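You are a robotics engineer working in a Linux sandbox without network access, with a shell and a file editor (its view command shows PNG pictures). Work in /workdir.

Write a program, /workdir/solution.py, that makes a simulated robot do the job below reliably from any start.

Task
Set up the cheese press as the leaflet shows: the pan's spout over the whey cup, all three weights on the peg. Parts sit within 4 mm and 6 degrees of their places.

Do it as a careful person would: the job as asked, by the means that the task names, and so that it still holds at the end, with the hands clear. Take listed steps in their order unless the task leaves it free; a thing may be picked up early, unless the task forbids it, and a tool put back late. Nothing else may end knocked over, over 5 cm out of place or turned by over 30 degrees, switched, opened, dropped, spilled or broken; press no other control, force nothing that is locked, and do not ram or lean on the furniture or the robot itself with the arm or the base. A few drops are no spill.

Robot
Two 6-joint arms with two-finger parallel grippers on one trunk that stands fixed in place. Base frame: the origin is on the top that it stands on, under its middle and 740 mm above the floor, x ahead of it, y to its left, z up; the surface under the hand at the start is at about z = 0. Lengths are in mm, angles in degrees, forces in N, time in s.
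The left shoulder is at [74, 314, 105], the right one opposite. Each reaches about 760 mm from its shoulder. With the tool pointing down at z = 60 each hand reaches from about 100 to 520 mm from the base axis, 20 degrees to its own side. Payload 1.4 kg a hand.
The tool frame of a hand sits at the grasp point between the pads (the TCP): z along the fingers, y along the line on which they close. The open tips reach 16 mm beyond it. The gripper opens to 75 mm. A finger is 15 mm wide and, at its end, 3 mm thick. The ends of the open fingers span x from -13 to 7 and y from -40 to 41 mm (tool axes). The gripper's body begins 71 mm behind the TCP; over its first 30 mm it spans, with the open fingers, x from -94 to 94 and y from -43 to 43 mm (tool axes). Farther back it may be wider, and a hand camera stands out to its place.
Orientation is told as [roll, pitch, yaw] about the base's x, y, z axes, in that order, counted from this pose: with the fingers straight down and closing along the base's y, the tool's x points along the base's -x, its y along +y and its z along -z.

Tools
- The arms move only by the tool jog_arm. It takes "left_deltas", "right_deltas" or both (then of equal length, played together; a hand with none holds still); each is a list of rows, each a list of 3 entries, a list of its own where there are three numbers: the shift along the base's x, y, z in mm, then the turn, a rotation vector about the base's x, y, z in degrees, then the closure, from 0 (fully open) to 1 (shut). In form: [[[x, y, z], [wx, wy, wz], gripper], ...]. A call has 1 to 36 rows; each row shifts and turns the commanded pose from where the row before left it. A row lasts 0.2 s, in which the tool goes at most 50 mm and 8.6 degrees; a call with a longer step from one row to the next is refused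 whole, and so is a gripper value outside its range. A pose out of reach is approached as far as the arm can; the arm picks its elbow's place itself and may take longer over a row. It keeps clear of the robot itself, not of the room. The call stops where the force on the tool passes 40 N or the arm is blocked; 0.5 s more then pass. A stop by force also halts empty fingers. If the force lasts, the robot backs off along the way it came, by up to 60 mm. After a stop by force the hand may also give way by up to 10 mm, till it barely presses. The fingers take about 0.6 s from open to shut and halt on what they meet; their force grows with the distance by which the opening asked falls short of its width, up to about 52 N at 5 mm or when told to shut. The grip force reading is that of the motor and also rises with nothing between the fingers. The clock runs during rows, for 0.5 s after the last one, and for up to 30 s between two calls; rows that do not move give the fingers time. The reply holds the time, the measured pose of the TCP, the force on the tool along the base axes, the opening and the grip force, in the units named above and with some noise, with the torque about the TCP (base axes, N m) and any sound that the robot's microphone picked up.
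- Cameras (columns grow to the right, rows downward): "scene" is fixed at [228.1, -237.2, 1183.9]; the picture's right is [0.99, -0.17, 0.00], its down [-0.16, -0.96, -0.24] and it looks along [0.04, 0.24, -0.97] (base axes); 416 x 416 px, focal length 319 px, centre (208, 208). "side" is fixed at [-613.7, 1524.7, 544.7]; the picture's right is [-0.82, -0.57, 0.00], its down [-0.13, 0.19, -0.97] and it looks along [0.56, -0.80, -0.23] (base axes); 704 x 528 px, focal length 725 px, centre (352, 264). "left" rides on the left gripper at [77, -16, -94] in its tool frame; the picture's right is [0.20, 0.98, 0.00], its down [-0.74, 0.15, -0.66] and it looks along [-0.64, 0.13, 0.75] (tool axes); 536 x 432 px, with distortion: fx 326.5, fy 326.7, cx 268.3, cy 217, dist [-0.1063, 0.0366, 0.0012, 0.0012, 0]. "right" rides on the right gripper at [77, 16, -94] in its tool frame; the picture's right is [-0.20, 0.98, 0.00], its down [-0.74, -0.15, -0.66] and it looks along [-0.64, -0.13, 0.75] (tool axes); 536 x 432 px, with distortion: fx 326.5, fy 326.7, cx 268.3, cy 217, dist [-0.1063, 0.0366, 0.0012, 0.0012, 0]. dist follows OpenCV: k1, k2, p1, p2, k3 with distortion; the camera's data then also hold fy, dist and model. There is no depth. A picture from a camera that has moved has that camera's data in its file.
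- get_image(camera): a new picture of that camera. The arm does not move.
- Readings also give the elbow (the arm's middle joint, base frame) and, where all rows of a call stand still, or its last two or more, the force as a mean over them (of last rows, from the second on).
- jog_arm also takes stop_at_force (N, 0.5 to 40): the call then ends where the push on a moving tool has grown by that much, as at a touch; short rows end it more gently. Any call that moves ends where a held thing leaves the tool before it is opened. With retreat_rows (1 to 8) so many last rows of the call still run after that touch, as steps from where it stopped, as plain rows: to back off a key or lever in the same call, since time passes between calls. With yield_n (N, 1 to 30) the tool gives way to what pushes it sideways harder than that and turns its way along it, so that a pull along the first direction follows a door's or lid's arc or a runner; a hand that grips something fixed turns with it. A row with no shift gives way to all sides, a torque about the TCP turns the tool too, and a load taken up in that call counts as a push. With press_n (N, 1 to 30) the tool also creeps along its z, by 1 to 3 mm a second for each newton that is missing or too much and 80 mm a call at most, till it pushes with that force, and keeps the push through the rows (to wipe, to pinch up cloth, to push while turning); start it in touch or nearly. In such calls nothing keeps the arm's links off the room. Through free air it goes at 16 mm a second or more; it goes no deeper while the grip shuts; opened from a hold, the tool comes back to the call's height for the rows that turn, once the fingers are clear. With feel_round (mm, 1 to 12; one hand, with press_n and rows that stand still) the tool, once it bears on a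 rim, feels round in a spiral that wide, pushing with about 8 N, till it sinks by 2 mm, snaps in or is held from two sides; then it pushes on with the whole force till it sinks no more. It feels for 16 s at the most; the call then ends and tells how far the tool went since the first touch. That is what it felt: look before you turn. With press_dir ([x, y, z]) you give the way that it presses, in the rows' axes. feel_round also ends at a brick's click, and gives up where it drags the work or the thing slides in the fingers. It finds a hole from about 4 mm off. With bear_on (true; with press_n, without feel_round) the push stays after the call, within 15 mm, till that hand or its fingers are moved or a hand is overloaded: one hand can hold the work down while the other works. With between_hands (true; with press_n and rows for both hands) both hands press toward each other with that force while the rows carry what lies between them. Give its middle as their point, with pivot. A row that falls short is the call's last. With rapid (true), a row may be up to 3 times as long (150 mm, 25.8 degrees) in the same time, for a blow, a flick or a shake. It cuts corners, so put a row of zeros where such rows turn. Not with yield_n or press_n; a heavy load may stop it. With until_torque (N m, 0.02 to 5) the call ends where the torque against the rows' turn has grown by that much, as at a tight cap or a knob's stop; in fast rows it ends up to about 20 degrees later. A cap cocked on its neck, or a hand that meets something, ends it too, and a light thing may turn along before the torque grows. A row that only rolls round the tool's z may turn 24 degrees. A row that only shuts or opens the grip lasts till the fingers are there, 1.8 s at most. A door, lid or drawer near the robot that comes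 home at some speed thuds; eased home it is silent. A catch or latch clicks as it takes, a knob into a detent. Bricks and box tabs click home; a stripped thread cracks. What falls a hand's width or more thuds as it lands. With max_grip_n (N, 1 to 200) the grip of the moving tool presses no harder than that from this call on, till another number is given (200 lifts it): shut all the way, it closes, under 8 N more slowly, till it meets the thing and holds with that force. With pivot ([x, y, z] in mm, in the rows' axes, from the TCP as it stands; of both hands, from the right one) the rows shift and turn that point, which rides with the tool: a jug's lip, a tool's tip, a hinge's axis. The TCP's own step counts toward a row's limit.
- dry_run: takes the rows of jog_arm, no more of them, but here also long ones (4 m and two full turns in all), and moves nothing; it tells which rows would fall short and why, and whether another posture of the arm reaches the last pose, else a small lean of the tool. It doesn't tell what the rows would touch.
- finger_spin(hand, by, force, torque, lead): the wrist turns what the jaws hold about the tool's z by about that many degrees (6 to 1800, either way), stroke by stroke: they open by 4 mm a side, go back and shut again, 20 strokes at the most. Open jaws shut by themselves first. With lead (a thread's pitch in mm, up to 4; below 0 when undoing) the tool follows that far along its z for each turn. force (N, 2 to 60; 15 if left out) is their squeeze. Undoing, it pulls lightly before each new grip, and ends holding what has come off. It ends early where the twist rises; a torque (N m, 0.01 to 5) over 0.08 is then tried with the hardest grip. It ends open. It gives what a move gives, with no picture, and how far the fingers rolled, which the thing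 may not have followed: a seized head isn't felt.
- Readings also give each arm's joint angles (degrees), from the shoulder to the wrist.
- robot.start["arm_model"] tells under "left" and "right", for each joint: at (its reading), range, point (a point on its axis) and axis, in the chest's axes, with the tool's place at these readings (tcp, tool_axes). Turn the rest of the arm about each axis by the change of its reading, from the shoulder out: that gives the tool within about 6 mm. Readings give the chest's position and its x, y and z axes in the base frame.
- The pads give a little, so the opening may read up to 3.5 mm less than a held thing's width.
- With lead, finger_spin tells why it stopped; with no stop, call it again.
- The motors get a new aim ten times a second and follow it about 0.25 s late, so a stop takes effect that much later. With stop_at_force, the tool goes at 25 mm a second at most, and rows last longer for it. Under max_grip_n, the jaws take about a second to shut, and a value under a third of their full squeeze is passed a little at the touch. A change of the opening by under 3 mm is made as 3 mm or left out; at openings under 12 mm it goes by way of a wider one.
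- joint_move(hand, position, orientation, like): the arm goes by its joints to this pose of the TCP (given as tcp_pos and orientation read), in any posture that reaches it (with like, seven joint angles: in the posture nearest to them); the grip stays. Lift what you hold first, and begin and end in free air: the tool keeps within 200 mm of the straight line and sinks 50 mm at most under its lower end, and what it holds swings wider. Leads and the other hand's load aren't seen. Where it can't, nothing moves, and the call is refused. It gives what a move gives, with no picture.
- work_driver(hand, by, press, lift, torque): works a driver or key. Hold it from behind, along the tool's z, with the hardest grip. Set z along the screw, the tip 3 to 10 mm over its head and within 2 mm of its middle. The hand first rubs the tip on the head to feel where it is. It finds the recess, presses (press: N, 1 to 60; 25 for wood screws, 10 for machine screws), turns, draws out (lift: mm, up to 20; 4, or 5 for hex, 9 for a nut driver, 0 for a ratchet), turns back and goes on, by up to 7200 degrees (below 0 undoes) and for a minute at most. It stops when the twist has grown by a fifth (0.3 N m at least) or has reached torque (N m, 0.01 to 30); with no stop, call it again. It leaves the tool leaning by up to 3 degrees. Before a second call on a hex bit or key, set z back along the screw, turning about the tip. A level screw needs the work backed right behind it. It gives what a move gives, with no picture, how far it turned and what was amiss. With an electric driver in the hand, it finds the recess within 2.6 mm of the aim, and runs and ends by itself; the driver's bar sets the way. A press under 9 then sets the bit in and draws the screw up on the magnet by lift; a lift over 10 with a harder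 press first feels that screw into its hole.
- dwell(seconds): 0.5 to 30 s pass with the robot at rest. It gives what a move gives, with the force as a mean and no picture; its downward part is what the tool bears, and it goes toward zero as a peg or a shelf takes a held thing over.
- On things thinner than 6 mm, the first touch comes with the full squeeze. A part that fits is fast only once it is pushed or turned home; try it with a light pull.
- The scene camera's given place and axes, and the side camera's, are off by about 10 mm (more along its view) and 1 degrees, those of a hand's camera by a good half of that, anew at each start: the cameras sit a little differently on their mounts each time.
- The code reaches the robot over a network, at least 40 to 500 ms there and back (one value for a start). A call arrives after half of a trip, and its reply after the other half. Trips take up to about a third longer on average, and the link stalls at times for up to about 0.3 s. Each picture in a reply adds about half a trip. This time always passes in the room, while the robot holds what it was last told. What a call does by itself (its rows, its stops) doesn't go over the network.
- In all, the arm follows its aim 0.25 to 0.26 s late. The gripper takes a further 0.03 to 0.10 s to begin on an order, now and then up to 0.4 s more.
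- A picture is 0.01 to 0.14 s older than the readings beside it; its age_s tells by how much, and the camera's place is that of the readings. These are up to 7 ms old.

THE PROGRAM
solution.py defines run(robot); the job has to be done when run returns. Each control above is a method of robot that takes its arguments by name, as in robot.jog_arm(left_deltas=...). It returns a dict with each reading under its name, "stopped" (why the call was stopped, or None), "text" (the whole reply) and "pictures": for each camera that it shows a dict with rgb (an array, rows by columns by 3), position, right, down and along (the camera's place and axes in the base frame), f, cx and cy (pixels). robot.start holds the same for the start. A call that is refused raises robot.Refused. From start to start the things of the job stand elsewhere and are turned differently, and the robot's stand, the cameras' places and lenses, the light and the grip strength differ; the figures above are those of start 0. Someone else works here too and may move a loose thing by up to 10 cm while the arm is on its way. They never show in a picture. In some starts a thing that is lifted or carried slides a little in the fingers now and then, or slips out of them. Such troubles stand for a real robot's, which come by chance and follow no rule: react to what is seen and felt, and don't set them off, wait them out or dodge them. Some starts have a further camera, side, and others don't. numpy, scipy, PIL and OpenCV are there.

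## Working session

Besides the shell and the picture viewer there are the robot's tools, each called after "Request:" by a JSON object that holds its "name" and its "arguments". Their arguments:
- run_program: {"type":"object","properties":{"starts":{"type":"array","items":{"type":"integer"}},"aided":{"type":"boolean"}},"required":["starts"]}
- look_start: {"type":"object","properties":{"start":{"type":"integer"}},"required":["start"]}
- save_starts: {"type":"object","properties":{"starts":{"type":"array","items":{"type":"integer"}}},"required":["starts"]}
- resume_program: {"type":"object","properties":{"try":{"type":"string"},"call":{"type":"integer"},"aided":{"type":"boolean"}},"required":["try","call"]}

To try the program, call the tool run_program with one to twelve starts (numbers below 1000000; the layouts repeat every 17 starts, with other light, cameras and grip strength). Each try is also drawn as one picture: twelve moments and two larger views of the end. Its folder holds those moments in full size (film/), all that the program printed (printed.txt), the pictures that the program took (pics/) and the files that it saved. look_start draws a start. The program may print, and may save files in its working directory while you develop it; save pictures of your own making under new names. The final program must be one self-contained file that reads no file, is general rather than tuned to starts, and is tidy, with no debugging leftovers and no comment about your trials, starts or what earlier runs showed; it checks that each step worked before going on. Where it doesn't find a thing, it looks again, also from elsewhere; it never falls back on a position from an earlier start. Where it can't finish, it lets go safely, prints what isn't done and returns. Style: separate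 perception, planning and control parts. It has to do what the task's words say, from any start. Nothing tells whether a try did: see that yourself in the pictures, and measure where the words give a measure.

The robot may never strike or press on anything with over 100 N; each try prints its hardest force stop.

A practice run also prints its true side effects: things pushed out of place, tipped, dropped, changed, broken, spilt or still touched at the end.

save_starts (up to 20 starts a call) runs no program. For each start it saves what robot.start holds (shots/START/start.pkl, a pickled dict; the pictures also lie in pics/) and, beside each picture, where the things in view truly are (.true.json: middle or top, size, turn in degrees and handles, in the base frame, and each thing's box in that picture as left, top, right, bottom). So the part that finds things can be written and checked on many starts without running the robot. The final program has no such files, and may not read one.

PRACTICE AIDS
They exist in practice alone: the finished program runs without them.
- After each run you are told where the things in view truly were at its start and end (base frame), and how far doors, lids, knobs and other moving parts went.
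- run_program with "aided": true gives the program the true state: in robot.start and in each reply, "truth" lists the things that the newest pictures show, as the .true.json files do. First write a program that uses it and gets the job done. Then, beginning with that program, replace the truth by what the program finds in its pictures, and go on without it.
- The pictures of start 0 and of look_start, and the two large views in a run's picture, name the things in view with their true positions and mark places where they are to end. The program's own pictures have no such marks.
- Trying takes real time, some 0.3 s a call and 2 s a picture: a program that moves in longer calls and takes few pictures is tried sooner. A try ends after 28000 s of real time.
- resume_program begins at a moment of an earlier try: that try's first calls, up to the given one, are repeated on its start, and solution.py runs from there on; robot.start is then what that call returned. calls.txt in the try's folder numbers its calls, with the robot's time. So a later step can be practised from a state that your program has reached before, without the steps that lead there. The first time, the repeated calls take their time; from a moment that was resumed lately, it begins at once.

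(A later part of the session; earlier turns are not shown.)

View /workdir/runs/022_start229/film.png

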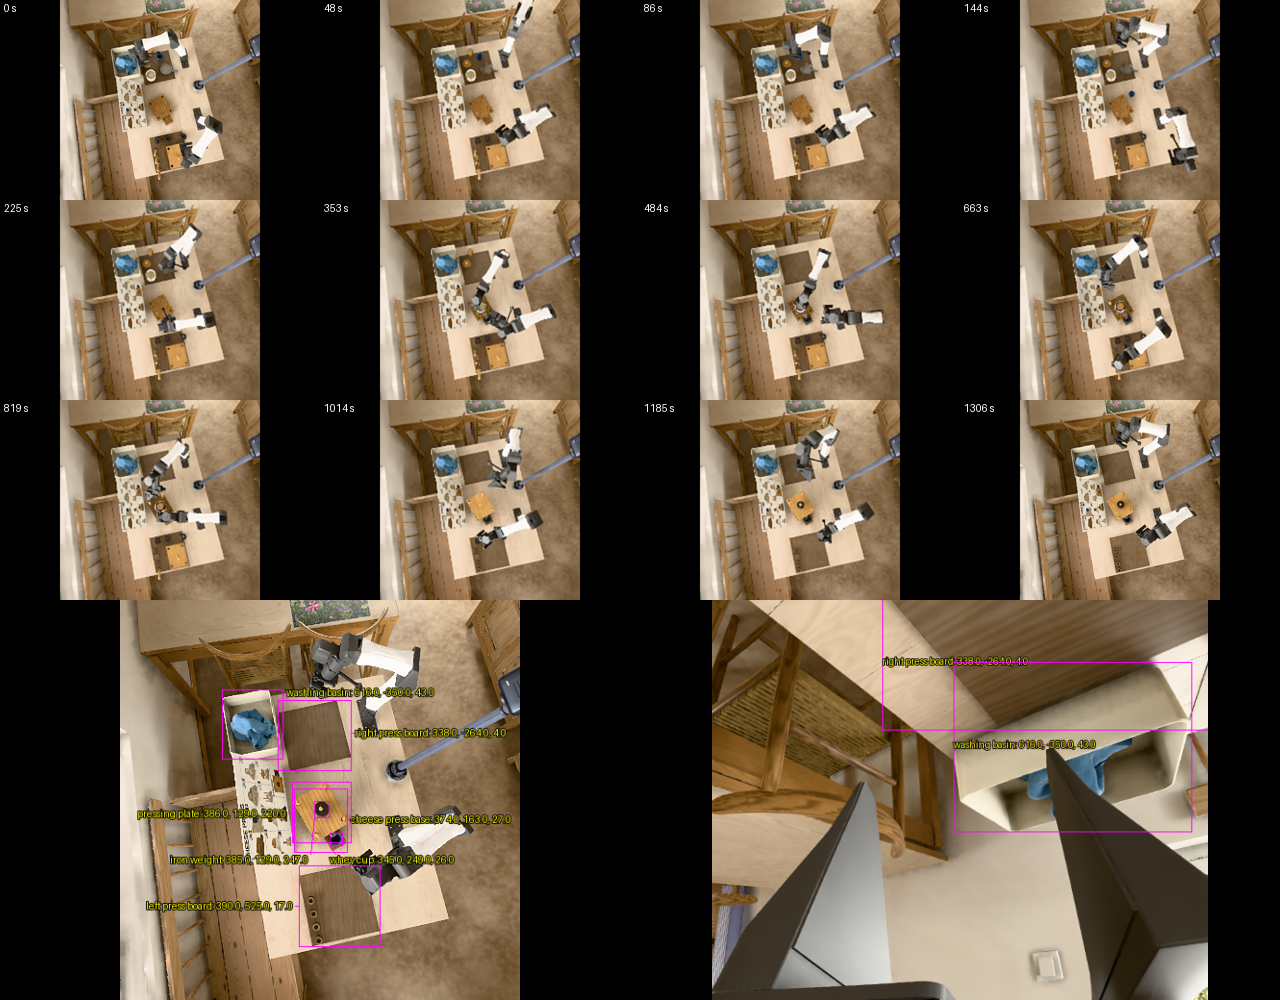

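```bash
cd /workdir; cp -r src tmp/src_022; cat src/4_*.py src/5_*.py
```

```text
# ======================================================================================
# Perception: fitting an outline to one picture
# ======================================================================================

WAYS = 8
EDGE_CONTRAST = 5.
EDGE_NOISE = .7
SWELL = .3
SLACKS = (1, 2, 4, 8)
Fit = namedtuple('Fit', 'pose information quality points')


class Picture:
    """One picture, with its lens and maps of its edges."""

    def __init__(self, data):
        self.image = cv2.GaussianBlur(np.asarray(data['rgb'], np.float32), (0, 0), .7)
        self.size = np.array(self.image.shape[1::-1])
        self.focal = np.array([data['f'], data.get('fy', data['f'])], float)
        self.centre = np.array([data['cx'], data['cy']], float)
        self.lens = np.array(data.get('dist', np.zeros(5)), float)
        axes = np.array([data['right'], data['down'], data['along']]).T
        self.told_pose = frame(data['position'], Rotation.from_matrix(axes).as_matrix())
        self.free = np.ones(self.image.shape[:2], np.float32)
        self.maps = {}

    def project(self, points):
        depth = np.maximum(points[..., 2], 1)
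        x, y = points[..., 0] / depth, points[..., 1] / depth
        square = np.minimum(x * x + y * y, 2)
        k1, k2, p1, p2, k3 = self.lens
        radial = 1 + square * (k1 + square * (k2 + square * k3))
        return np.stack([x * radial + 2 * p1 * x * y + p2 * (square + 2 * x * x),
                         y * radial + 2 * p2 * x * y + p1 * (square + 2 * y * y)], -1) * self.focal + self.centre

    def normals(self, points, directions):
        """The pixels of edge points and the unit normals of their edges."""
        pixels = self.project(points)
        along = self.project(points + .1 * directions) - pixels
        return pixels, along[..., ::-1] * (1, -1) / (norm(along, axis=-1, keepdims=True) + 1e-12)

    def holds(self, pixels, border=3):
        return ((pixels > border) & (pixels < self.size - 1 - border)).all(-1)

    def mask(self, solids, eye):
        """Blanks what the solids hide; eye is the camera's pose in their frame."""
        pixels = mesh(range(2, self.size[1], 4), range(2, self.size[0], 4))[:, ::-1]
        matrix = np.array([[self.focal[0], 0, self.centre[0]], [0, self.focal[1], self.centre[1]], [0, 0, 1]])
        rays = cv2.undistortPoints(pixels[:, None].copy(), matrix, self.lens)[:, 0]
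        far = carry(eye, np.c_[rays, np.ones(len(rays))] * 400)
        hidden = np.any([solid.blocks(eye[:3, 3], far, 1.5) for solid in solids], axis=0)
        coarse = 1 - hidden.reshape(len(range(2, self.size[1], 4)), -1).astype(np.float32)
        self.free, self.maps = cv2.resize(coarse, tuple(self.size)), {}

    def edge_maps(self, slack):
        """For each way of a normal, how much edge lies within the slack, less what is usual there."""
        if not self.maps:
            dx, dy = (cv2.Scharr(self.image, cv2.CV_32F, *order) / 32 for order in ((1, 0), (0, 1)))
            a, b, c = (dx * dx).mean(2), (dx * dy).mean(2), (dy * dy).mean(2)
            power = (a + c) / 2 + np.hypot((a - c) / 2, b)
            way = np.arctan2(2 * b, a - c) / 2
            x, y = np.meshgrid(*(np.arange(n, dtype=np.float32) for n in self.size))
            beside = [cv2.remap(power, x + s * np.cos(way), y + s * np.sin(way), cv2.INTER_LINEAR) for s in (-1, 1)]
            strength = (power >= np.maximum(*beside)) * power / (power + EDGE_CONTRAST ** 2) * self.free
            self.maps[0] = [strength * np.cos(way - np.float32(i * np.pi / WAYS)) ** 16 for i in range(WAYS)]
        if slack not in self.maps:
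            disc = cv2.getStructuringElement(cv2.MORPH_ELLIPSE, (max(3, slack + 1),) * 2)
            near = [cv2.GaussianBlur(cv2.dilate(m, disc), (0, 0), .3 + .45 * slack) for m in self.maps[0]]
            self.maps[slack] = np.array([m - cv2.blur(m, (12 + 5 * slack | 1,) * 2) for m in near])
        return self.maps[slack]

    def edge_score(self, pixels, normals, slack):
        """How well each set of edge points lies on edges of the picture."""
        way = np.rint(np.arctan2(normals[..., 1], normals[..., 0]) * WAYS / np.pi).astype(int) % WAYS
        x, y = np.moveaxis(np.clip(np.rint(pixels), 0, self.size - 1).astype(int), -1, 0)
        return (self.edge_maps(slack)[way, y, x] * self.holds(pixels, 0)).mean(-1)

    def nearest_edges(self, pixels, normals, reach):
        """The distance to the edge along each normal, and how clear that edge is (0 to 1)."""
        steps = np.arange(-reach - 1, reach + 1.1, .5)
        at = pixels[:, None] + steps[:, None] * normals[:, None]
        left, middle, right = (cv2.remap(self.image, (at + aside * normals[:, None, ::-1] * (1, -1)).astype(np.float32),
                                         None, cv2.INTER_CUBIC, borderMode=cv2.BORDER_REPLICATE) for aside in (-1, 0, 1))
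        profile = (left + middle + right) / 3
        slope = np.sqrt(((profile[:, 2:] - profile[:, :-2]) ** 2).mean(2))
        square = np.maximum(slope ** 2 - ((left - right)[:, 1:-1] ** 2).mean(2), 0)[:, 1:-1]
        before, here, after, steps = slope[:, :-2], slope[:, 1:-1], slope[:, 2:], steps[2:-2]
        merit = ((here >= before) & (here > after)) * square ** .25 * np.exp(-(steps / reach) ** 2)
        best = np.arange(len(pixels)), merit.argmax(1)
        before, here, after = before[best], here[best], after[best]
        offset = steps[best[1]] + .25 * (before - after) / np.minimum(before - 2 * here + after, -1e-6)
        clear = (merit[best] > 0) * square[best] / (here ** 2 + (.7 * EDGE_CONTRAST) ** 2)
        return np.where(clear > 0, offset, 0), clear


def hidden(eye, points, blockers):
    """Which points the blockers (pose, solids, growth) hide from the eye."""
    out = np.zeros(len(points), bool)
    ends = points + (eye - points) / norm(eye - points, axis=1, keepdims=True)
    for pose, solids, grow in blockers:
        back = inverse(pose)
        local_eye, local = carry(back, eye[None])[0], carry(back, ends)
        for solid in solids:
            out |= solid.blocks(local_eye, local, grow)
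    return out


class Tracker:
    """Fits one shape to one picture. All poses, also the blockers', are told from the camera."""

    def __init__(self, picture, shape, blockers=()):
        self.picture, self.shape, self.blockers = picture, shape, list(blockers)

    def visible(self, pose):
        """The visible edge points and their directions, in the shape's frame."""
        pixel = max(norm(carry(pose, self.shape.middle[None])), 100) / self.picture.focal[0]
        step = np.clip(self.shape.reach / 10, 2 * pixel, 4 * pixel)
        points, directions = self.shape.outline(inverse(pose)[:3, 3], step)
        seen = carry(pose, points)
        keep = self.picture.holds(self.picture.project(seen)) & (seen[:, 2] > 20)
        keep[keep] = ~hidden(np.zeros(3), seen[keep], [(pose, self.shape.solids, -.3)] + self.blockers)
        return points[keep], directions[keep]

    def linearise(self, pose, points, directions):
        """Pixels, normals, and how far each point moves along its normal for a twist of the shape."""
        pixels, normals = self.picture.normals(carry(pose, points), directions @ pose[:3, :3].T)
        moved = self.picture.project(carry(pose @ from_twist(.01 * np.eye(6)), points))
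        return pixels, normals, ((moved - pixels) * normals).sum(-1).T / .01

    def search(self, pose, doubt, random):
        """The pose within the doubt (a covariance) at which most edges match, coarse to fine."""
        points, directions = self.visible(pose)
        if len(points) < 10:
            return pose
        some = np.unique(np.linspace(0, len(points) - 1, 160).astype(int))
        points, directions = points[some], directions[some]
        _, normals, rates = self.linearise(pose, points, directions)
        root = np.linalg.cholesky(doubt + 1e-8 * np.eye(6))
        _, spread, turned = np.linalg.svd(rates @ root / np.sqrt(len(points)), full_matrices=False)
        if spread[0] < .6:
            return pose
        basis = root @ turned.T
        start = next((s for s in SLACKS if np.prod(np.maximum(2 * spread / s, 1)) < 250), SLACKS[-1])
        best, width = np.zeros((1, 6)), np.where(spread > start / 3, 1.4, 0)
        for slack in [start] + [s for s in SLACKS[::-1] if s <= start] + [1]:
            count = 1500 if len(best) == 1 else 500
            tries = np.r_[best, best[np.arange(count) % len(best)] + width * random.normal(size=(count, 6))]
            pixels = self.picture.project(carry(pose @ from_twist(tries @ basis.T), points))
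            score = self.picture.edge_score(pixels, normals, slack) - .003 * (tries ** 2).sum(1)
            best = tries[np.argsort(-score)[:4 + 3 * slack]]
            width = np.minimum(.45 * slack / (spread + 1e-9), .6)
        return pose @ from_twist(basis @ best[0])

    def refine(self, pose, expected, doubt):
        """Robust least squares on the nearest edges, held to the expected pose by its doubt.

        A seventh unknown lets the whole outline swell or shrink, as blur and shading make it do.
        """
        prior, swell = np.linalg.inv(block_diag(doubt + 1e-8 * np.eye(6), SWELL ** 2)), 0
        for round_, reach in enumerate((3, 2.5, 2, 1.5, 1.5)):
            if round_ in (0, 2):
                points, directions = self.visible(pose)
                if len(points) < 10:
                    return Fit(expected, np.zeros((6, 6)), 0, len(points))
            pixels, normals, rates = self.linearise(pose, points, directions)
            outward = np.sign(((pixels - pixels.mean(0)) * normals).sum(1, keepdims=True))
            offset, clear = self.picture.nearest_edges(pixels + swell * outward * normals, normals, reach)
            rates, weight = np.c_[rates, outward], clear / (1 + (offset / (.45 * reach)) ** 2) ** 2 / EDGE_NOISE ** 2
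            data = rates.T @ (rates * weight[:, None])
            pull = rates.T @ (weight * offset) - prior @ np.r_[to_twist(inverse(expected) @ pose), swell]
            step = np.linalg.solve(data + prior, pull)
            pose, swell = pose @ from_twist(step[:6]), swell + step[6]
        information = data[:6, :6] - np.outer(data[6, :6], data[6, :6]) / (data + prior)[6, 6]
        return Fit(pose, information, np.mean(clear / (1 + (offset / .9) ** 4)), len(points))

    def fit(self, expected, doubt, random):
        """The best of a few searches; the wider the doubt, the more of them."""
        count = 1 + 2 * (np.trace(doubt[:3, :3]) > 15 ** 2)
        fits = [self.refine(self.search(expected, doubt, random), expected, doubt) for _ in range(count)]
        return max(fits, key=lambda fit: fit.quality * np.sqrt(fit.points))


# ======================================================================================
# Perception: one filter for the errors of arms and cameras and for the poses of the parts
# ======================================================================================

JOINT_OFFSET = 2.5
JOINT_DRIFT = np.array([.12, .12, .12, .2, .2, .2])
JOINT_GIVE = np.array([0, .15, .15, .5, .4, .4])


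def variance(*sigmas):
    return np.diag(np.square(np.hstack(sigmas).astype(float)))


class Belief:
    """The joint covariance of all members; each member keeps its own estimate."""

    def __init__(self):
        self.doubt, self.members = np.zeros((0, 0)), []

    def enrol(self, member, doubt):
        member.span = slice(len(self.doubt), len(self.doubt) + len(doubt))
        self.doubt = np.pad(self.doubt, (0, len(doubt)))
        self.doubt[member.span, member.span] = doubt
        self.members.append(member)

    def fade(self, span, kept, fresh):
        """Keeps a share of what is known of some states and adds fresh doubt."""
        self.doubt[span] *= kept
        self.doubt[:, span] *= kept
        self.doubt[span, span] += fresh

    def relative(self, thing, viewer):
        """The pose of a thing from a viewer, and the rates of its own twist by the states."""
        pose, count = thing.pose(), len(self.doubt)
        return inverse(viewer.pose()) @ pose, adjoint(inverse(pose)) @ (thing.rates(count) - viewer.rates(count))

    def expect(self, thing, viewer, noise):
        pose, rates = self.relative(thing, viewer)
        return pose, rates @ self.doubt @ rates.T + noise

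    def absorb(self, thing, viewer, fit, noise):
        """Iterated update from a fit that was made under the doubt that expect() gave."""
        done = np.zeros(len(self.doubt))
        for _ in range(3):
            pose, rates = self.relative(thing, viewer)
            shared = self.doubt @ rates.T
            total = rates @ shared + noise
            step = shared @ np.linalg.solve(total, to_twist(inverse(pose) @ fit.pose) + rates @ done) - done
            for member in self.members:
                member.nudge(step[member.span])
            done += step
        self.doubt -= shared @ fit.information @ np.linalg.solve(np.eye(6) + total @ fit.information, shared.T)
        self.doubt = (self.doubt + self.doubt.T) / 2


class Body:
    """Something with a pose on a parent: a camera, a part, a piece of furniture."""

    def __init__(self, belief, parent, local, doubt):
        self.belief, self.parent, self.local = belief, parent, local
        belief.enrol(self, doubt)

    def pose(self):
        return self.parent.pose() @ self.local if self.parent else self.local

    def rates(self, count):
        out = self.parent.rates(count) if self.parent else np.zeros((6, count))
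        out[:, self.span] += adjoint(self.pose())
        return out

    def nudge(self, twist):
        self.local = self.local @ from_twist(twist)

    def put(self, parent, pose, doubt):
        """Starts afresh from this pose in the base frame, riding on the parent."""
        self.parent, self.local = parent, inverse(parent.pose()) @ pose if parent else pose
        self.belief.fade(self.span, 0, doubt)

    def loosen(self, doubt):
        self.belief.fade(self.span, 1, doubt)


class Limb:
    """Where an arm truly is: its readings plus offsets, a wandering rest, and give under load."""

    def __init__(self, belief, side, tool, camera):
        self.belief, self.kinematics = belief, Kinematics(side)
        self.readings, self.width, self.load = self.kinematics.solve(tool), OPENING, ()
        self.errors = np.array([np.zeros(6), np.zeros(6), JOINT_GIVE])
        belief.enrol(self, variance([JOINT_OFFSET] * 6, JOINT_DRIFT, .7 * JOINT_GIVE))
        self.told_mount = inverse(tool) @ camera
        self.camera = Body(belief, self, self.told_mount, variance([5.5] * 3, [.55] * 3))
        self.calibrated, self.cached = False, None

    def torques(self, joints):
        return self.kinematics.torques(joints, LINK_MASSES + self.load)

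    def error(self, joints):
        return self.errors[0] + self.errors[1] + self.errors[2] * self.torques(joints)

    def joints(self):
        return self.readings + self.error(self.readings)

    def pose(self):
        if self.cached is None:
            self.cached = self.kinematics.tool(self.joints())
        return self.cached

    def rates(self, count):
        screws, out = self.kinematics.screws(self.joints()), np.zeros((6, count))
        out[:, self.span] = np.c_[screws, screws, screws * self.torques(self.readings)]
        return out

    def nudge(self, step):
        self.errors, self.cached = self.errors + step.reshape(3, 6), None

    def read(self, tool):
        """Takes a new reading of the tool's pose."""
        readings = self.kinematics.solve(tool)
        kept = np.exp(-norm(readings - self.readings) / 60)
        self.belief.fade(slice(self.span.start + 6, self.span.start + 12), kept, (1 - kept ** 2) * variance(JOINT_DRIFT))
        self.errors[1] *= kept
        self.readings, self.cached = readings, None

    def blockers(self):
        links = self.kinematics.links(self.joints())
        return [(links[-1], gripper_solids(self.width), 1.5)] + [(links[i], [s], 0) for i, s in LINK_SOLIDS]
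```

```bash
cd /workdir; cat src/6_*.py
```

```text
# ======================================================================================
# Perception: finding parts and keeping track of them
# ======================================================================================

FIT_NOISE = variance([.25] * 3, [.15] * 3)
GOOD_FIT = .4
POST_END, POST_END_CONTRAST = 183, .7
TABLE_AREA = ((110, 530), (-620, 700))
# Ramps, from 0 at the first value to 1 at the second, of brightness, warmth, greenness and warmth in the dark.
COLOURS = {'wood': [(0, 70, 105), (1, .25, .42)],
           'blue': [(1, -.05, -.25)],
           'steel': [(0, 35, 60), (1, .6, .45), (1, -.25, -.1)],
           'pale': [(0, 80, 120), (1, .5, .38), (1, -.25, -.1)],
           'curd': [(0, 70, 110), (1, .55, .42), (2, .025, .06)],
           'iron': [(0, 170, 110), (3, .38, .26), (1, -.35, -.2)],
           'dark': [(0, 160, 110)]}


def colour_score(picture, poses, spots):
    """How well the colours suit a part at each pose (told from the camera); unseen spots are undecided."""
    score = 1
    for colour, points in spots.items():
        points = carry(poses, points)
        pixels = picture.project(points)
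        x, y = np.moveaxis(np.clip(np.rint(pixels), 0, picture.size - 1).astype(int), -1, 0)
        red, green, blue = np.moveaxis(picture.image[y, x], -1, 0)
        bright = np.maximum(np.maximum(red, green), blue)
        values = (bright, (red - blue) / (bright + 10), (green - (red + blue) / 2) / (bright + 10),
                  (red - blue) / (bright + 45))
        suits = np.prod([np.clip((values[i] - zero) / (one - zero), 0, 1) for i, zero, one in COLOURS[colour]], axis=0)
        seen = picture.holds(pixels, 0) * picture.free[y, x] * (points[..., 2] > 20)
        score = score * (seen * suits + (1 - seen) * .45).mean(-1)
    return score ** (1 / len(spots))


def scan(picture, camera, kind, places):
    """The places at which an upright part is likely, as poses, best first."""
    if not len(places):
        return []
    view = inverse(camera)
    colour = colour_score(picture, view @ frame(places), kind.spots)
    pixel = np.median(norm(places - camera[:3, 3], axis=1)) / picture.focal[0]
    slack = min(SLACKS, key=lambda s: abs(s * pixel - 5))

    def edge_score(at, points, directions):
        some = np.unique(np.linspace(0, len(points) - 1, 110).astype(int))
        seen = carry(view, at[:, None] + points[some])
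        normals = picture.normals(seen[len(seen) // 2], directions[some] @ view[:3, :3].T)[1]
        return picture.edge_score(picture.project(seen), normals, slack)

    def outline(shape, eye):
        points, directions = shape.outline(eye, max(3 * pixel, 4))
        keep = ~hidden(eye, points, [(np.eye(4), shape.solids, -.3)])
        return points[keep], directions[keep]

    core = Shape(kind.shape.solids[:4], *([edge for edge in edges if edge.x == edge.y == 0]
                                          for edges in (kind.shape.rims, kind.shape.walls)))
    score, yaw = np.zeros(len(places)), np.zeros(len(places))
    cells = np.unique(places[:, :2] // (30 * pixel + 10), axis=0, return_inverse=True)[1].ravel()
    for cell in range(cells.max() + 1):
        at = places[cells == cell]
        score[cells == cell] = edge_score(at, *outline(core, camera[:3, 3] - at.mean(0)))
    if kind is RACK:
        tree, merit, yaws = KDTree(places), np.r_[score + .2 * colour, 0], np.arange(0, 360, 1.5)
        rows = carry(turn('z', yaws), np.outer(SOCKETS, (1, 0, 0)))
        keep = np.argsort(-merit[:-1])[:1200]
        places, colour = places[keep], colour[keep]
        scores = merit[tree.query(places[:, None] + rows[:, None], distance_upper_bound=3)[1]].sum(2)
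        score, yaw = scores.max(0), yaws[scores.argmax(0)]
    elif kind.period:
        keep = np.argsort(-score - colour)[:400]
        places, colour, yaws = places[keep], colour[keep], np.arange(0, kind.period, 4)
        points, directions = outline(kind.shape, np.array([0, 0, 2000.]))
        scores = np.array([edge_score(places, carry(t, points), carry(t, directions)) for t in turn('z', yaws)])
        score, yaw = scores.max(0), yaws[scores.argmax(0)]
    found = []
    for i in np.argsort(-score - .4 * colour)[:600]:
        if all(norm(places[i] - pose[:3, 3]) > 16 for pose in found):
            found.append(frame(places[i]) @ turn('z', yaw[i]))
    return found


class Thing(Body):
    """A part in the room."""

    def __init__(self, belief, kind):
        super().__init__(belief, None, np.eye(4), np.zeros((6, 6)))
        self.kind, self.shape, self.located = kind, kind.shape, False
        self.home, self.last_place, self.refuted, self.spoilt = None, None, [], []
        self.facing_known = True

    def put(self, parent, pose, doubt):
        super().put(parent, pose, doubt)
        self.facing_known = self.kind is not PAN

    @property
    def held(self):
        return isinstance(self.parent, Limb)

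    def gripped_at_end(self):
        """Whether the held thing has slid down so far that the fingers have only its very top."""
        return inverse(self.local)[2, 3] > max(self.kind.grip.heights) + 19

    def slide(self, amount):
        """The doubt that a slide and a swivel between the pads bring."""
        about_pads = adjoint(inverse(self.local))
        return amount ** 2 * about_pads @ variance(1, .4, 1, .8, 1.6, .8) @ about_pads.T

    def stray(self):
        """How far the thing may have strayed unseen and yet be near."""
        if self.held:
            return self.slide(5)
        return variance(2.5, 2.5, 2, 2, 2, 3) if self.parent else resting_doubt(self.kind, 10, 8)


def resting_doubt(kind, across, yaw):
    """A part lies on the table or on a board, or aslant on a board's edge."""
    if kind is BASE:
        return variance(across, across, .1, .03, .03, yaw)
    if kind is RACK:
        return variance(across, across, .5, .3, .3, yaw)
    slant = min(7.5, 280 / kind.shape.reach)
    return variance(across, across, 3, slant, slant, yaw if kind.period else .1)


def around(place, reach):
    return [(middle - reach, middle + reach) for middle in place]


class World:
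    """All that is known of the robot and the parts."""

    def __init__(self, start):
        self.belief, self.random = Belief(), np.random.default_rng(0)
        told = {name: Picture(start['pictures'][name]).told_pose for name in ('scene', 'left', 'right')}
        self.limbs = {hand: Limb(self.belief, side, read_tool(start, hand), told[hand])
                      for hand, side in (('left', 1), ('right', -1))}
        self.cameras = {hand: limb.camera for hand, limb in self.limbs.items()}
        self.cameras['scene'] = Body(self.belief, None, told['scene'], variance(7, 7, 13, .7, .7, .7))
        self.table = Body(self.belief, None, np.eye(4), np.zeros((6, 6)))
        self.things, self.suspects = [], []
        self.bare_places, self.vacated = np.zeros((0, 3)), []

    def add(self, kind):
        self.things.append(Thing(self.belief, kind))
        return self.things[-1]

    def located(self):
        return [thing for thing in self.things if thing.located]

    def other(self, limb):
        return next(other for other in self.limbs.values() if other is not limb)

    def held_by(self, limb):
        return next((thing for thing in self.located() if thing.parent is limb), None)

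    def take(self, limb, thing, grasp):
        """The thing now rides in the hand, about as the grasp had it."""
        if not thing.parent:
            thing.home = frame(thing.pose()[:3, 3]) @ turn('z', bearing(thing.pose()[:3, 0]))
            if tilt(thing.pose()) < 4:
                self.vacated.append((thing.home[:3, 3], thing.shape.half[1]))
        thing.put(limb, limb.pose() @ inverse(grasp), np.zeros((6, 6)))
        self.let_slide(thing, 1.5)
        limb.load = ((5, tuple(TCP + carry(thing.local, thing.shape.middle[None] * (0, 0, .6))[0]), thing.kind.mass),)

    def let_slide(self, thing, amount):
        thing.loosen(thing.slide(amount))

    def touch(self, thing, others):
        """The held thing has met the others: it may have slid in the fingers, and pushed them aside."""
        self.let_slide(thing, 1)
        for other in others:
            other.loosen(variance(1.2, 1.2, .1, .1, .1, .3))

    def disturb(self, thing):
        """The fingers may have pushed the thing."""
        thing.put(thing.parent, thing.pose(), thing.stray())

    def lose(self, thing):
        """The thing has left the hand, or isn't where it was thought to stand."""
        thing.last_place = thing.pose()[:2, 3]
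        if thing.held:
            thing.parent.load = ()
        elif not thing.parent:
            thing.refuted.append(thing.last_place)
        thing.put(None, thing.pose(), np.zeros((6, 6)))
        thing.located = False

    def drop(self, thing, pose):
        """The held thing has probably fallen on to this place."""
        thing.put(thing.parent, frame(pose[:3, 3]) @ turn('z', bearing(thing.pose()[:3, 0])), thing.stray())

    def leave(self, thing, parent):
        """The thing now stands where the hand left it."""
        thing.parent.load = ()
        thing.put(parent, thing.pose(), variance(1.5, 1.5, 2, 1.5, 1.5, 1.5))
        if parent:
            parent.loosen(variance(.5, .5, .02, .01, .01, .2))

    def develop(self, name, data):
        """A picture from the named camera, with the hand's own gripper blanked."""
        picture = Picture(data)
        picture.camera, picture.limb = self.cameras[name], self.limbs.get(name)
        if picture.limb:
            picture.limb.read(picture.told_pose @ inverse(picture.limb.told_mount))
            picture.mask(gripper_solids(picture.limb.width), picture.camera.local)
        return picture

    def blockers(self, viewer, thing=None):
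        """All that can hide the thing from a camera, but for the viewer's own arm."""
        blockers = [(other.pose(), other.shape.solids, 0) for other in self.located() if other is not thing]
        return blockers + [blocker for limb in self.limbs.values() if limb is not viewer for blocker in limb.blockers()]

    def tracker(self, picture, thing, shape=None):
        blockers = self.blockers(picture.limb, thing) + (picture.limb.blockers()[:1] if picture.limb else [])
        view = inverse(picture.camera.pose())
        return Tracker(picture, shape or thing.shape, [(view @ pose, solids, grow) for pose, solids, grow in blockers])

    def doubt_between(self, thing, other):
        """The covariance of a thing's place from another's, in the base frame's axes."""
        axes = thing.pose()[:3, :3]
        return axes @ self.belief.expect(thing, other, FIT_NOISE)[1][:3, :3] @ axes.T

    def share_seen(self, limb, tool, points):
        """The share of the points that the hand's camera would see from a tool pose."""
        camera = tool @ limb.camera.local
        seen = carry(inverse(camera), points)
        framed = (np.abs(seen[:, :2]) < seen[:, 2:] * (.75, .6)).all(1)
        blockers = self.blockers(limb) + [(tool, gripper_solids(OPENING), 3)]
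        return np.mean(framed & ~hidden(camera[:3, 3], points, blockers))

    def calibrate(self, picture):
        """Finds the hand camera's true place from the open fingers, if that is still to do."""
        limb, free = picture.limb, picture.free
        if limb.calibrated:
            return
        picture.free, picture.maps = np.ones_like(free), {}
        expected, doubt = self.belief.expect(limb, picture.camera, FIT_NOISE)
        fit = Tracker(picture, finger_outline(limb.width)).fit(expected, doubt, self.random)
        limb.calibrated = fit.quality > .65
        if limb.calibrated:
            self.belief.absorb(limb, picture.camera, fit, FIT_NOISE)
        picture.mask(gripper_solids(limb.width), picture.camera.local)

    def try_fit(self, picture, thing, stray=0):
        expected, doubt = self.belief.expect(thing, picture.camera, FIT_NOISE + stray)
        return self.tracker(picture, thing).fit(expected, doubt, self.random)

    def measure(self, picture, thing, wanted):
        """Fits a thing near where it is believed to be, and learns from it if the fit is good."""
        least = 25 if wanted else 50
        if len(self.tracker(picture, thing).visible(inverse(picture.camera.pose()) @ thing.pose())[0]) < least:
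            return False
        if wanted:
            thing.loosen(thing.stray() * (.006 if thing.held else .003))
        if thing.kind is POST and thing.parent is picture.limb:
            self.find_end(picture, thing)
        fit = self.try_fit(picture, thing)
        if wanted and fit.quality < .7 and fit.points >= 45:
            wide = self.try_fit(picture, thing, thing.stray())
            if wide.quality > max(fit.quality + .12, GOOD_FIT + .05) and wide.points > .7 * fit.points:
                thing.loosen(thing.stray())
                fit = wide
        good = fit.quality > GOOD_FIT and fit.points >= least
        if good:
            self.belief.absorb(thing, picture.camera, fit, FIT_NOISE)
            if wanted and thing.kind is PAN:
                self.find_spout(picture, thing)
        elif not thing.parent and fit.points >= 100 and fit.quality < (.32 if thing.kind is BASE else .2):
            if all(norm(place - thing.pose()[:2, 3]) > 20 for place in thing.refuted):
                self.suspects.append(thing)
        return good

    def find_end(self, picture, post):
        """Learns how far a post has slid down from where its top shows between the fingers."""
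        pose = inverse(picture.camera.pose()) @ post.pose()
        heights = np.arange(min(inverse(post.local)[2, 3], 165) - 25, POST_END - 9, .5)
        strips = turn('z', bearing(inverse(pose)[:3, 3]) + np.arange(-20, 21, 5))
        pixels = picture.project(carry(pose @ strips, np.outer(heights, (0, 0, 1)) + (8, 0, 0)))
        shades = np.log(cv2.remap(picture.image, pixels.astype(np.float32), None, cv2.INTER_LINEAR) + 25)
        change = np.median(norm(shades[:, 4:] - shades[:, :-4], axis=2), axis=0) * picture.holds(pixels).all(0)[4:]
        ends = heights[4:][change > POST_END_CONTRAST]
        if len(ends):
            post.put(post.parent, post.pose() @ shift(z=ends[0] - POST_END), post.slide(2))

    def find_spout(self, picture, pan):
        """Learns which way the pan faces if its spout shows, where it is expected or anywhere round it."""
        tracker, expected = self.tracker(picture, pan, SPOUT), inverse(picture.camera.pose()) @ pan.pose()

        def score(pose):
            points, directions = tracker.visible(pose)
            if len(points) < 25:
                return 0
            edges = picture.normals(carry(pose, points), directions @ pose[:3, :3].T)
            return picture.edge_score(*edges, 2) * np.sqrt(min(len(points), 80))

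        for yaws in ([0], np.arange(0, 360, 2.5)):
            pose = max(expected @ turn('z', yaws), key=score)
            fit = tracker.refine(pose, pose, variance(.5, .5, .5, .3, .3, 2))
            if fit.quality > .53 and fit.points >= 25:
                yaw = bearing((inverse(expected) @ fit.pose)[:3, 0])
                if abs(yaw) > 1.5:
                    pan.put(pan.parent, pan.pose() @ turn('z', yaw), variance(3, 3, 2, 2, 2, 1))
                    self.measure(picture, pan, False)
                pan.facing_known = True
                return

    def observe(self, picture, wanted):
        """Measures the wanted things and any others near by, surest first. Returns those that were seen."""
        view, order, self.suspects = inverse(picture.camera.pose()), [], []
        for thing in self.located():
            middle = carry(view @ thing.pose(), thing.shape.middle[None])[0]
            near = middle[2] > 30 and norm(middle) < 480 and (np.abs(middle[:2]) < middle[2] + thing.shape.reach).all()
            if thing in wanted or near and thing.kind is not RACK:
                order.append((thing.kind is not BASE, -np.prod(thing.shape.half[:2]) / norm(middle) ** 2, thing))
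        order.sort(key=lambda entry: entry[:2])
        return [thing for *_, thing in order if self.measure(picture, thing, thing in wanted)]

    def review(self, picture, things):
        """Looks round for those of the things that are plainly gone from their places."""
        for thing in (thing for thing in self.things if thing in things and not thing.held):
            fit = self.try_fit(picture, thing)
            if fit.points >= 25 and fit.quality * colour_score(picture, fit.pose, thing.kind.spots) < .15:
                pose = thing.pose()
                if not self.find(picture, thing, around(pose[:2, 3], 130)):
                    thing.put(None, pose, resting_doubt(thing.kind, 4, 4))
                    thing.located = True

    def note_bare_table(self, picture):
        """Notes where the table between the arms is bare."""
        places = mesh(range(130, 470, 15), range(-200, 260, 15), [0])
        poses = inverse(picture.camera.pose()) @ frame(places)
        self.bare_places = places[colour_score(picture, poses, {'pale': ring(10, 0, 6)}) > .9]

    def vacant(self, picture, thing, poses):
        """The poses at which the thing would show where no other thing is known to show."""
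        eye, points = picture.camera.pose()[:3, 3], carry(poses, next(iter(thing.kind.spots.values()))[::2])
        rays = points.reshape(-1, 3) - eye
        beyond = eye + rays * (1 + 30 / norm(rays, axis=1, keepdims=True))
        others = [other for other in self.located() if thing not in (other, other.parent)]
        covered = hidden(eye, beyond, [(other.pose(), other.shape.solids, 1) for other in others])
        free = covered.reshape(points.shape[:-1]).mean(-1) < .55
        for other in others if thing.last_place is None else ():
            free &= other.shape.distance(carry(inverse(other.pose()), poses[..., :3, 3] * (1, 1, 0) + (0, 0, 3))) > 0
        return free

    def find(self, picture, thing, area, strictness=1):
        """Searches an area for a thing, wherever it was thought to be. Returns whether it is there."""
        camera, kind, best = picture.camera.pose(), thing.kind, (0,)
        places = mesh(*(np.arange(low, high, 4) for low, high in area), [kind.rest])
        places = places[colour_score(picture, inverse(camera) @ frame(places), kind.spots) > .6 * strictness]
        for place in thing.refuted[-2:] * (picture.limb is None):
            places = places[norm(places[:, :2] - place, axis=1) > 12]
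        for pose in scan(picture, camera, kind, places[self.vacant(picture, thing, frame(places))])[:6]:
            thing.put(None, pose, resting_doubt(kind, 5, 3))
            fit = self.try_fit(picture, thing)
            colour = colour_score(picture, fit.pose, kind.spots)
            merit = fit.quality * colour * (fit.points >= 20)
            if merit > best[0] and self.vacant(picture, thing, camera @ fit.pose[None])[0]:
                best = merit, pose, fit
        thing.located = best[0] > (.3 if kind is RACK else .36) * strictness
        if thing.located:
            _, pose, fit = best
            thing.put(None, pose, resting_doubt(kind, 60, 20))
            expected, doubt = self.belief.expect(thing, picture.camera, FIT_NOISE)
            fit = self.tracker(picture, thing).refine(fit.pose, expected, doubt)
            self.belief.absorb(thing, picture.camera, fit, FIT_NOISE)
        return thing.located


def read_tool(reply, hand):
    axes = Rotation.from_euler('xyz', reply[hand + '_orientation'], degrees=True).as_matrix()
    return frame(reply[hand + '_tcp_pos'], axes) @ FINGERS_DOWN
```

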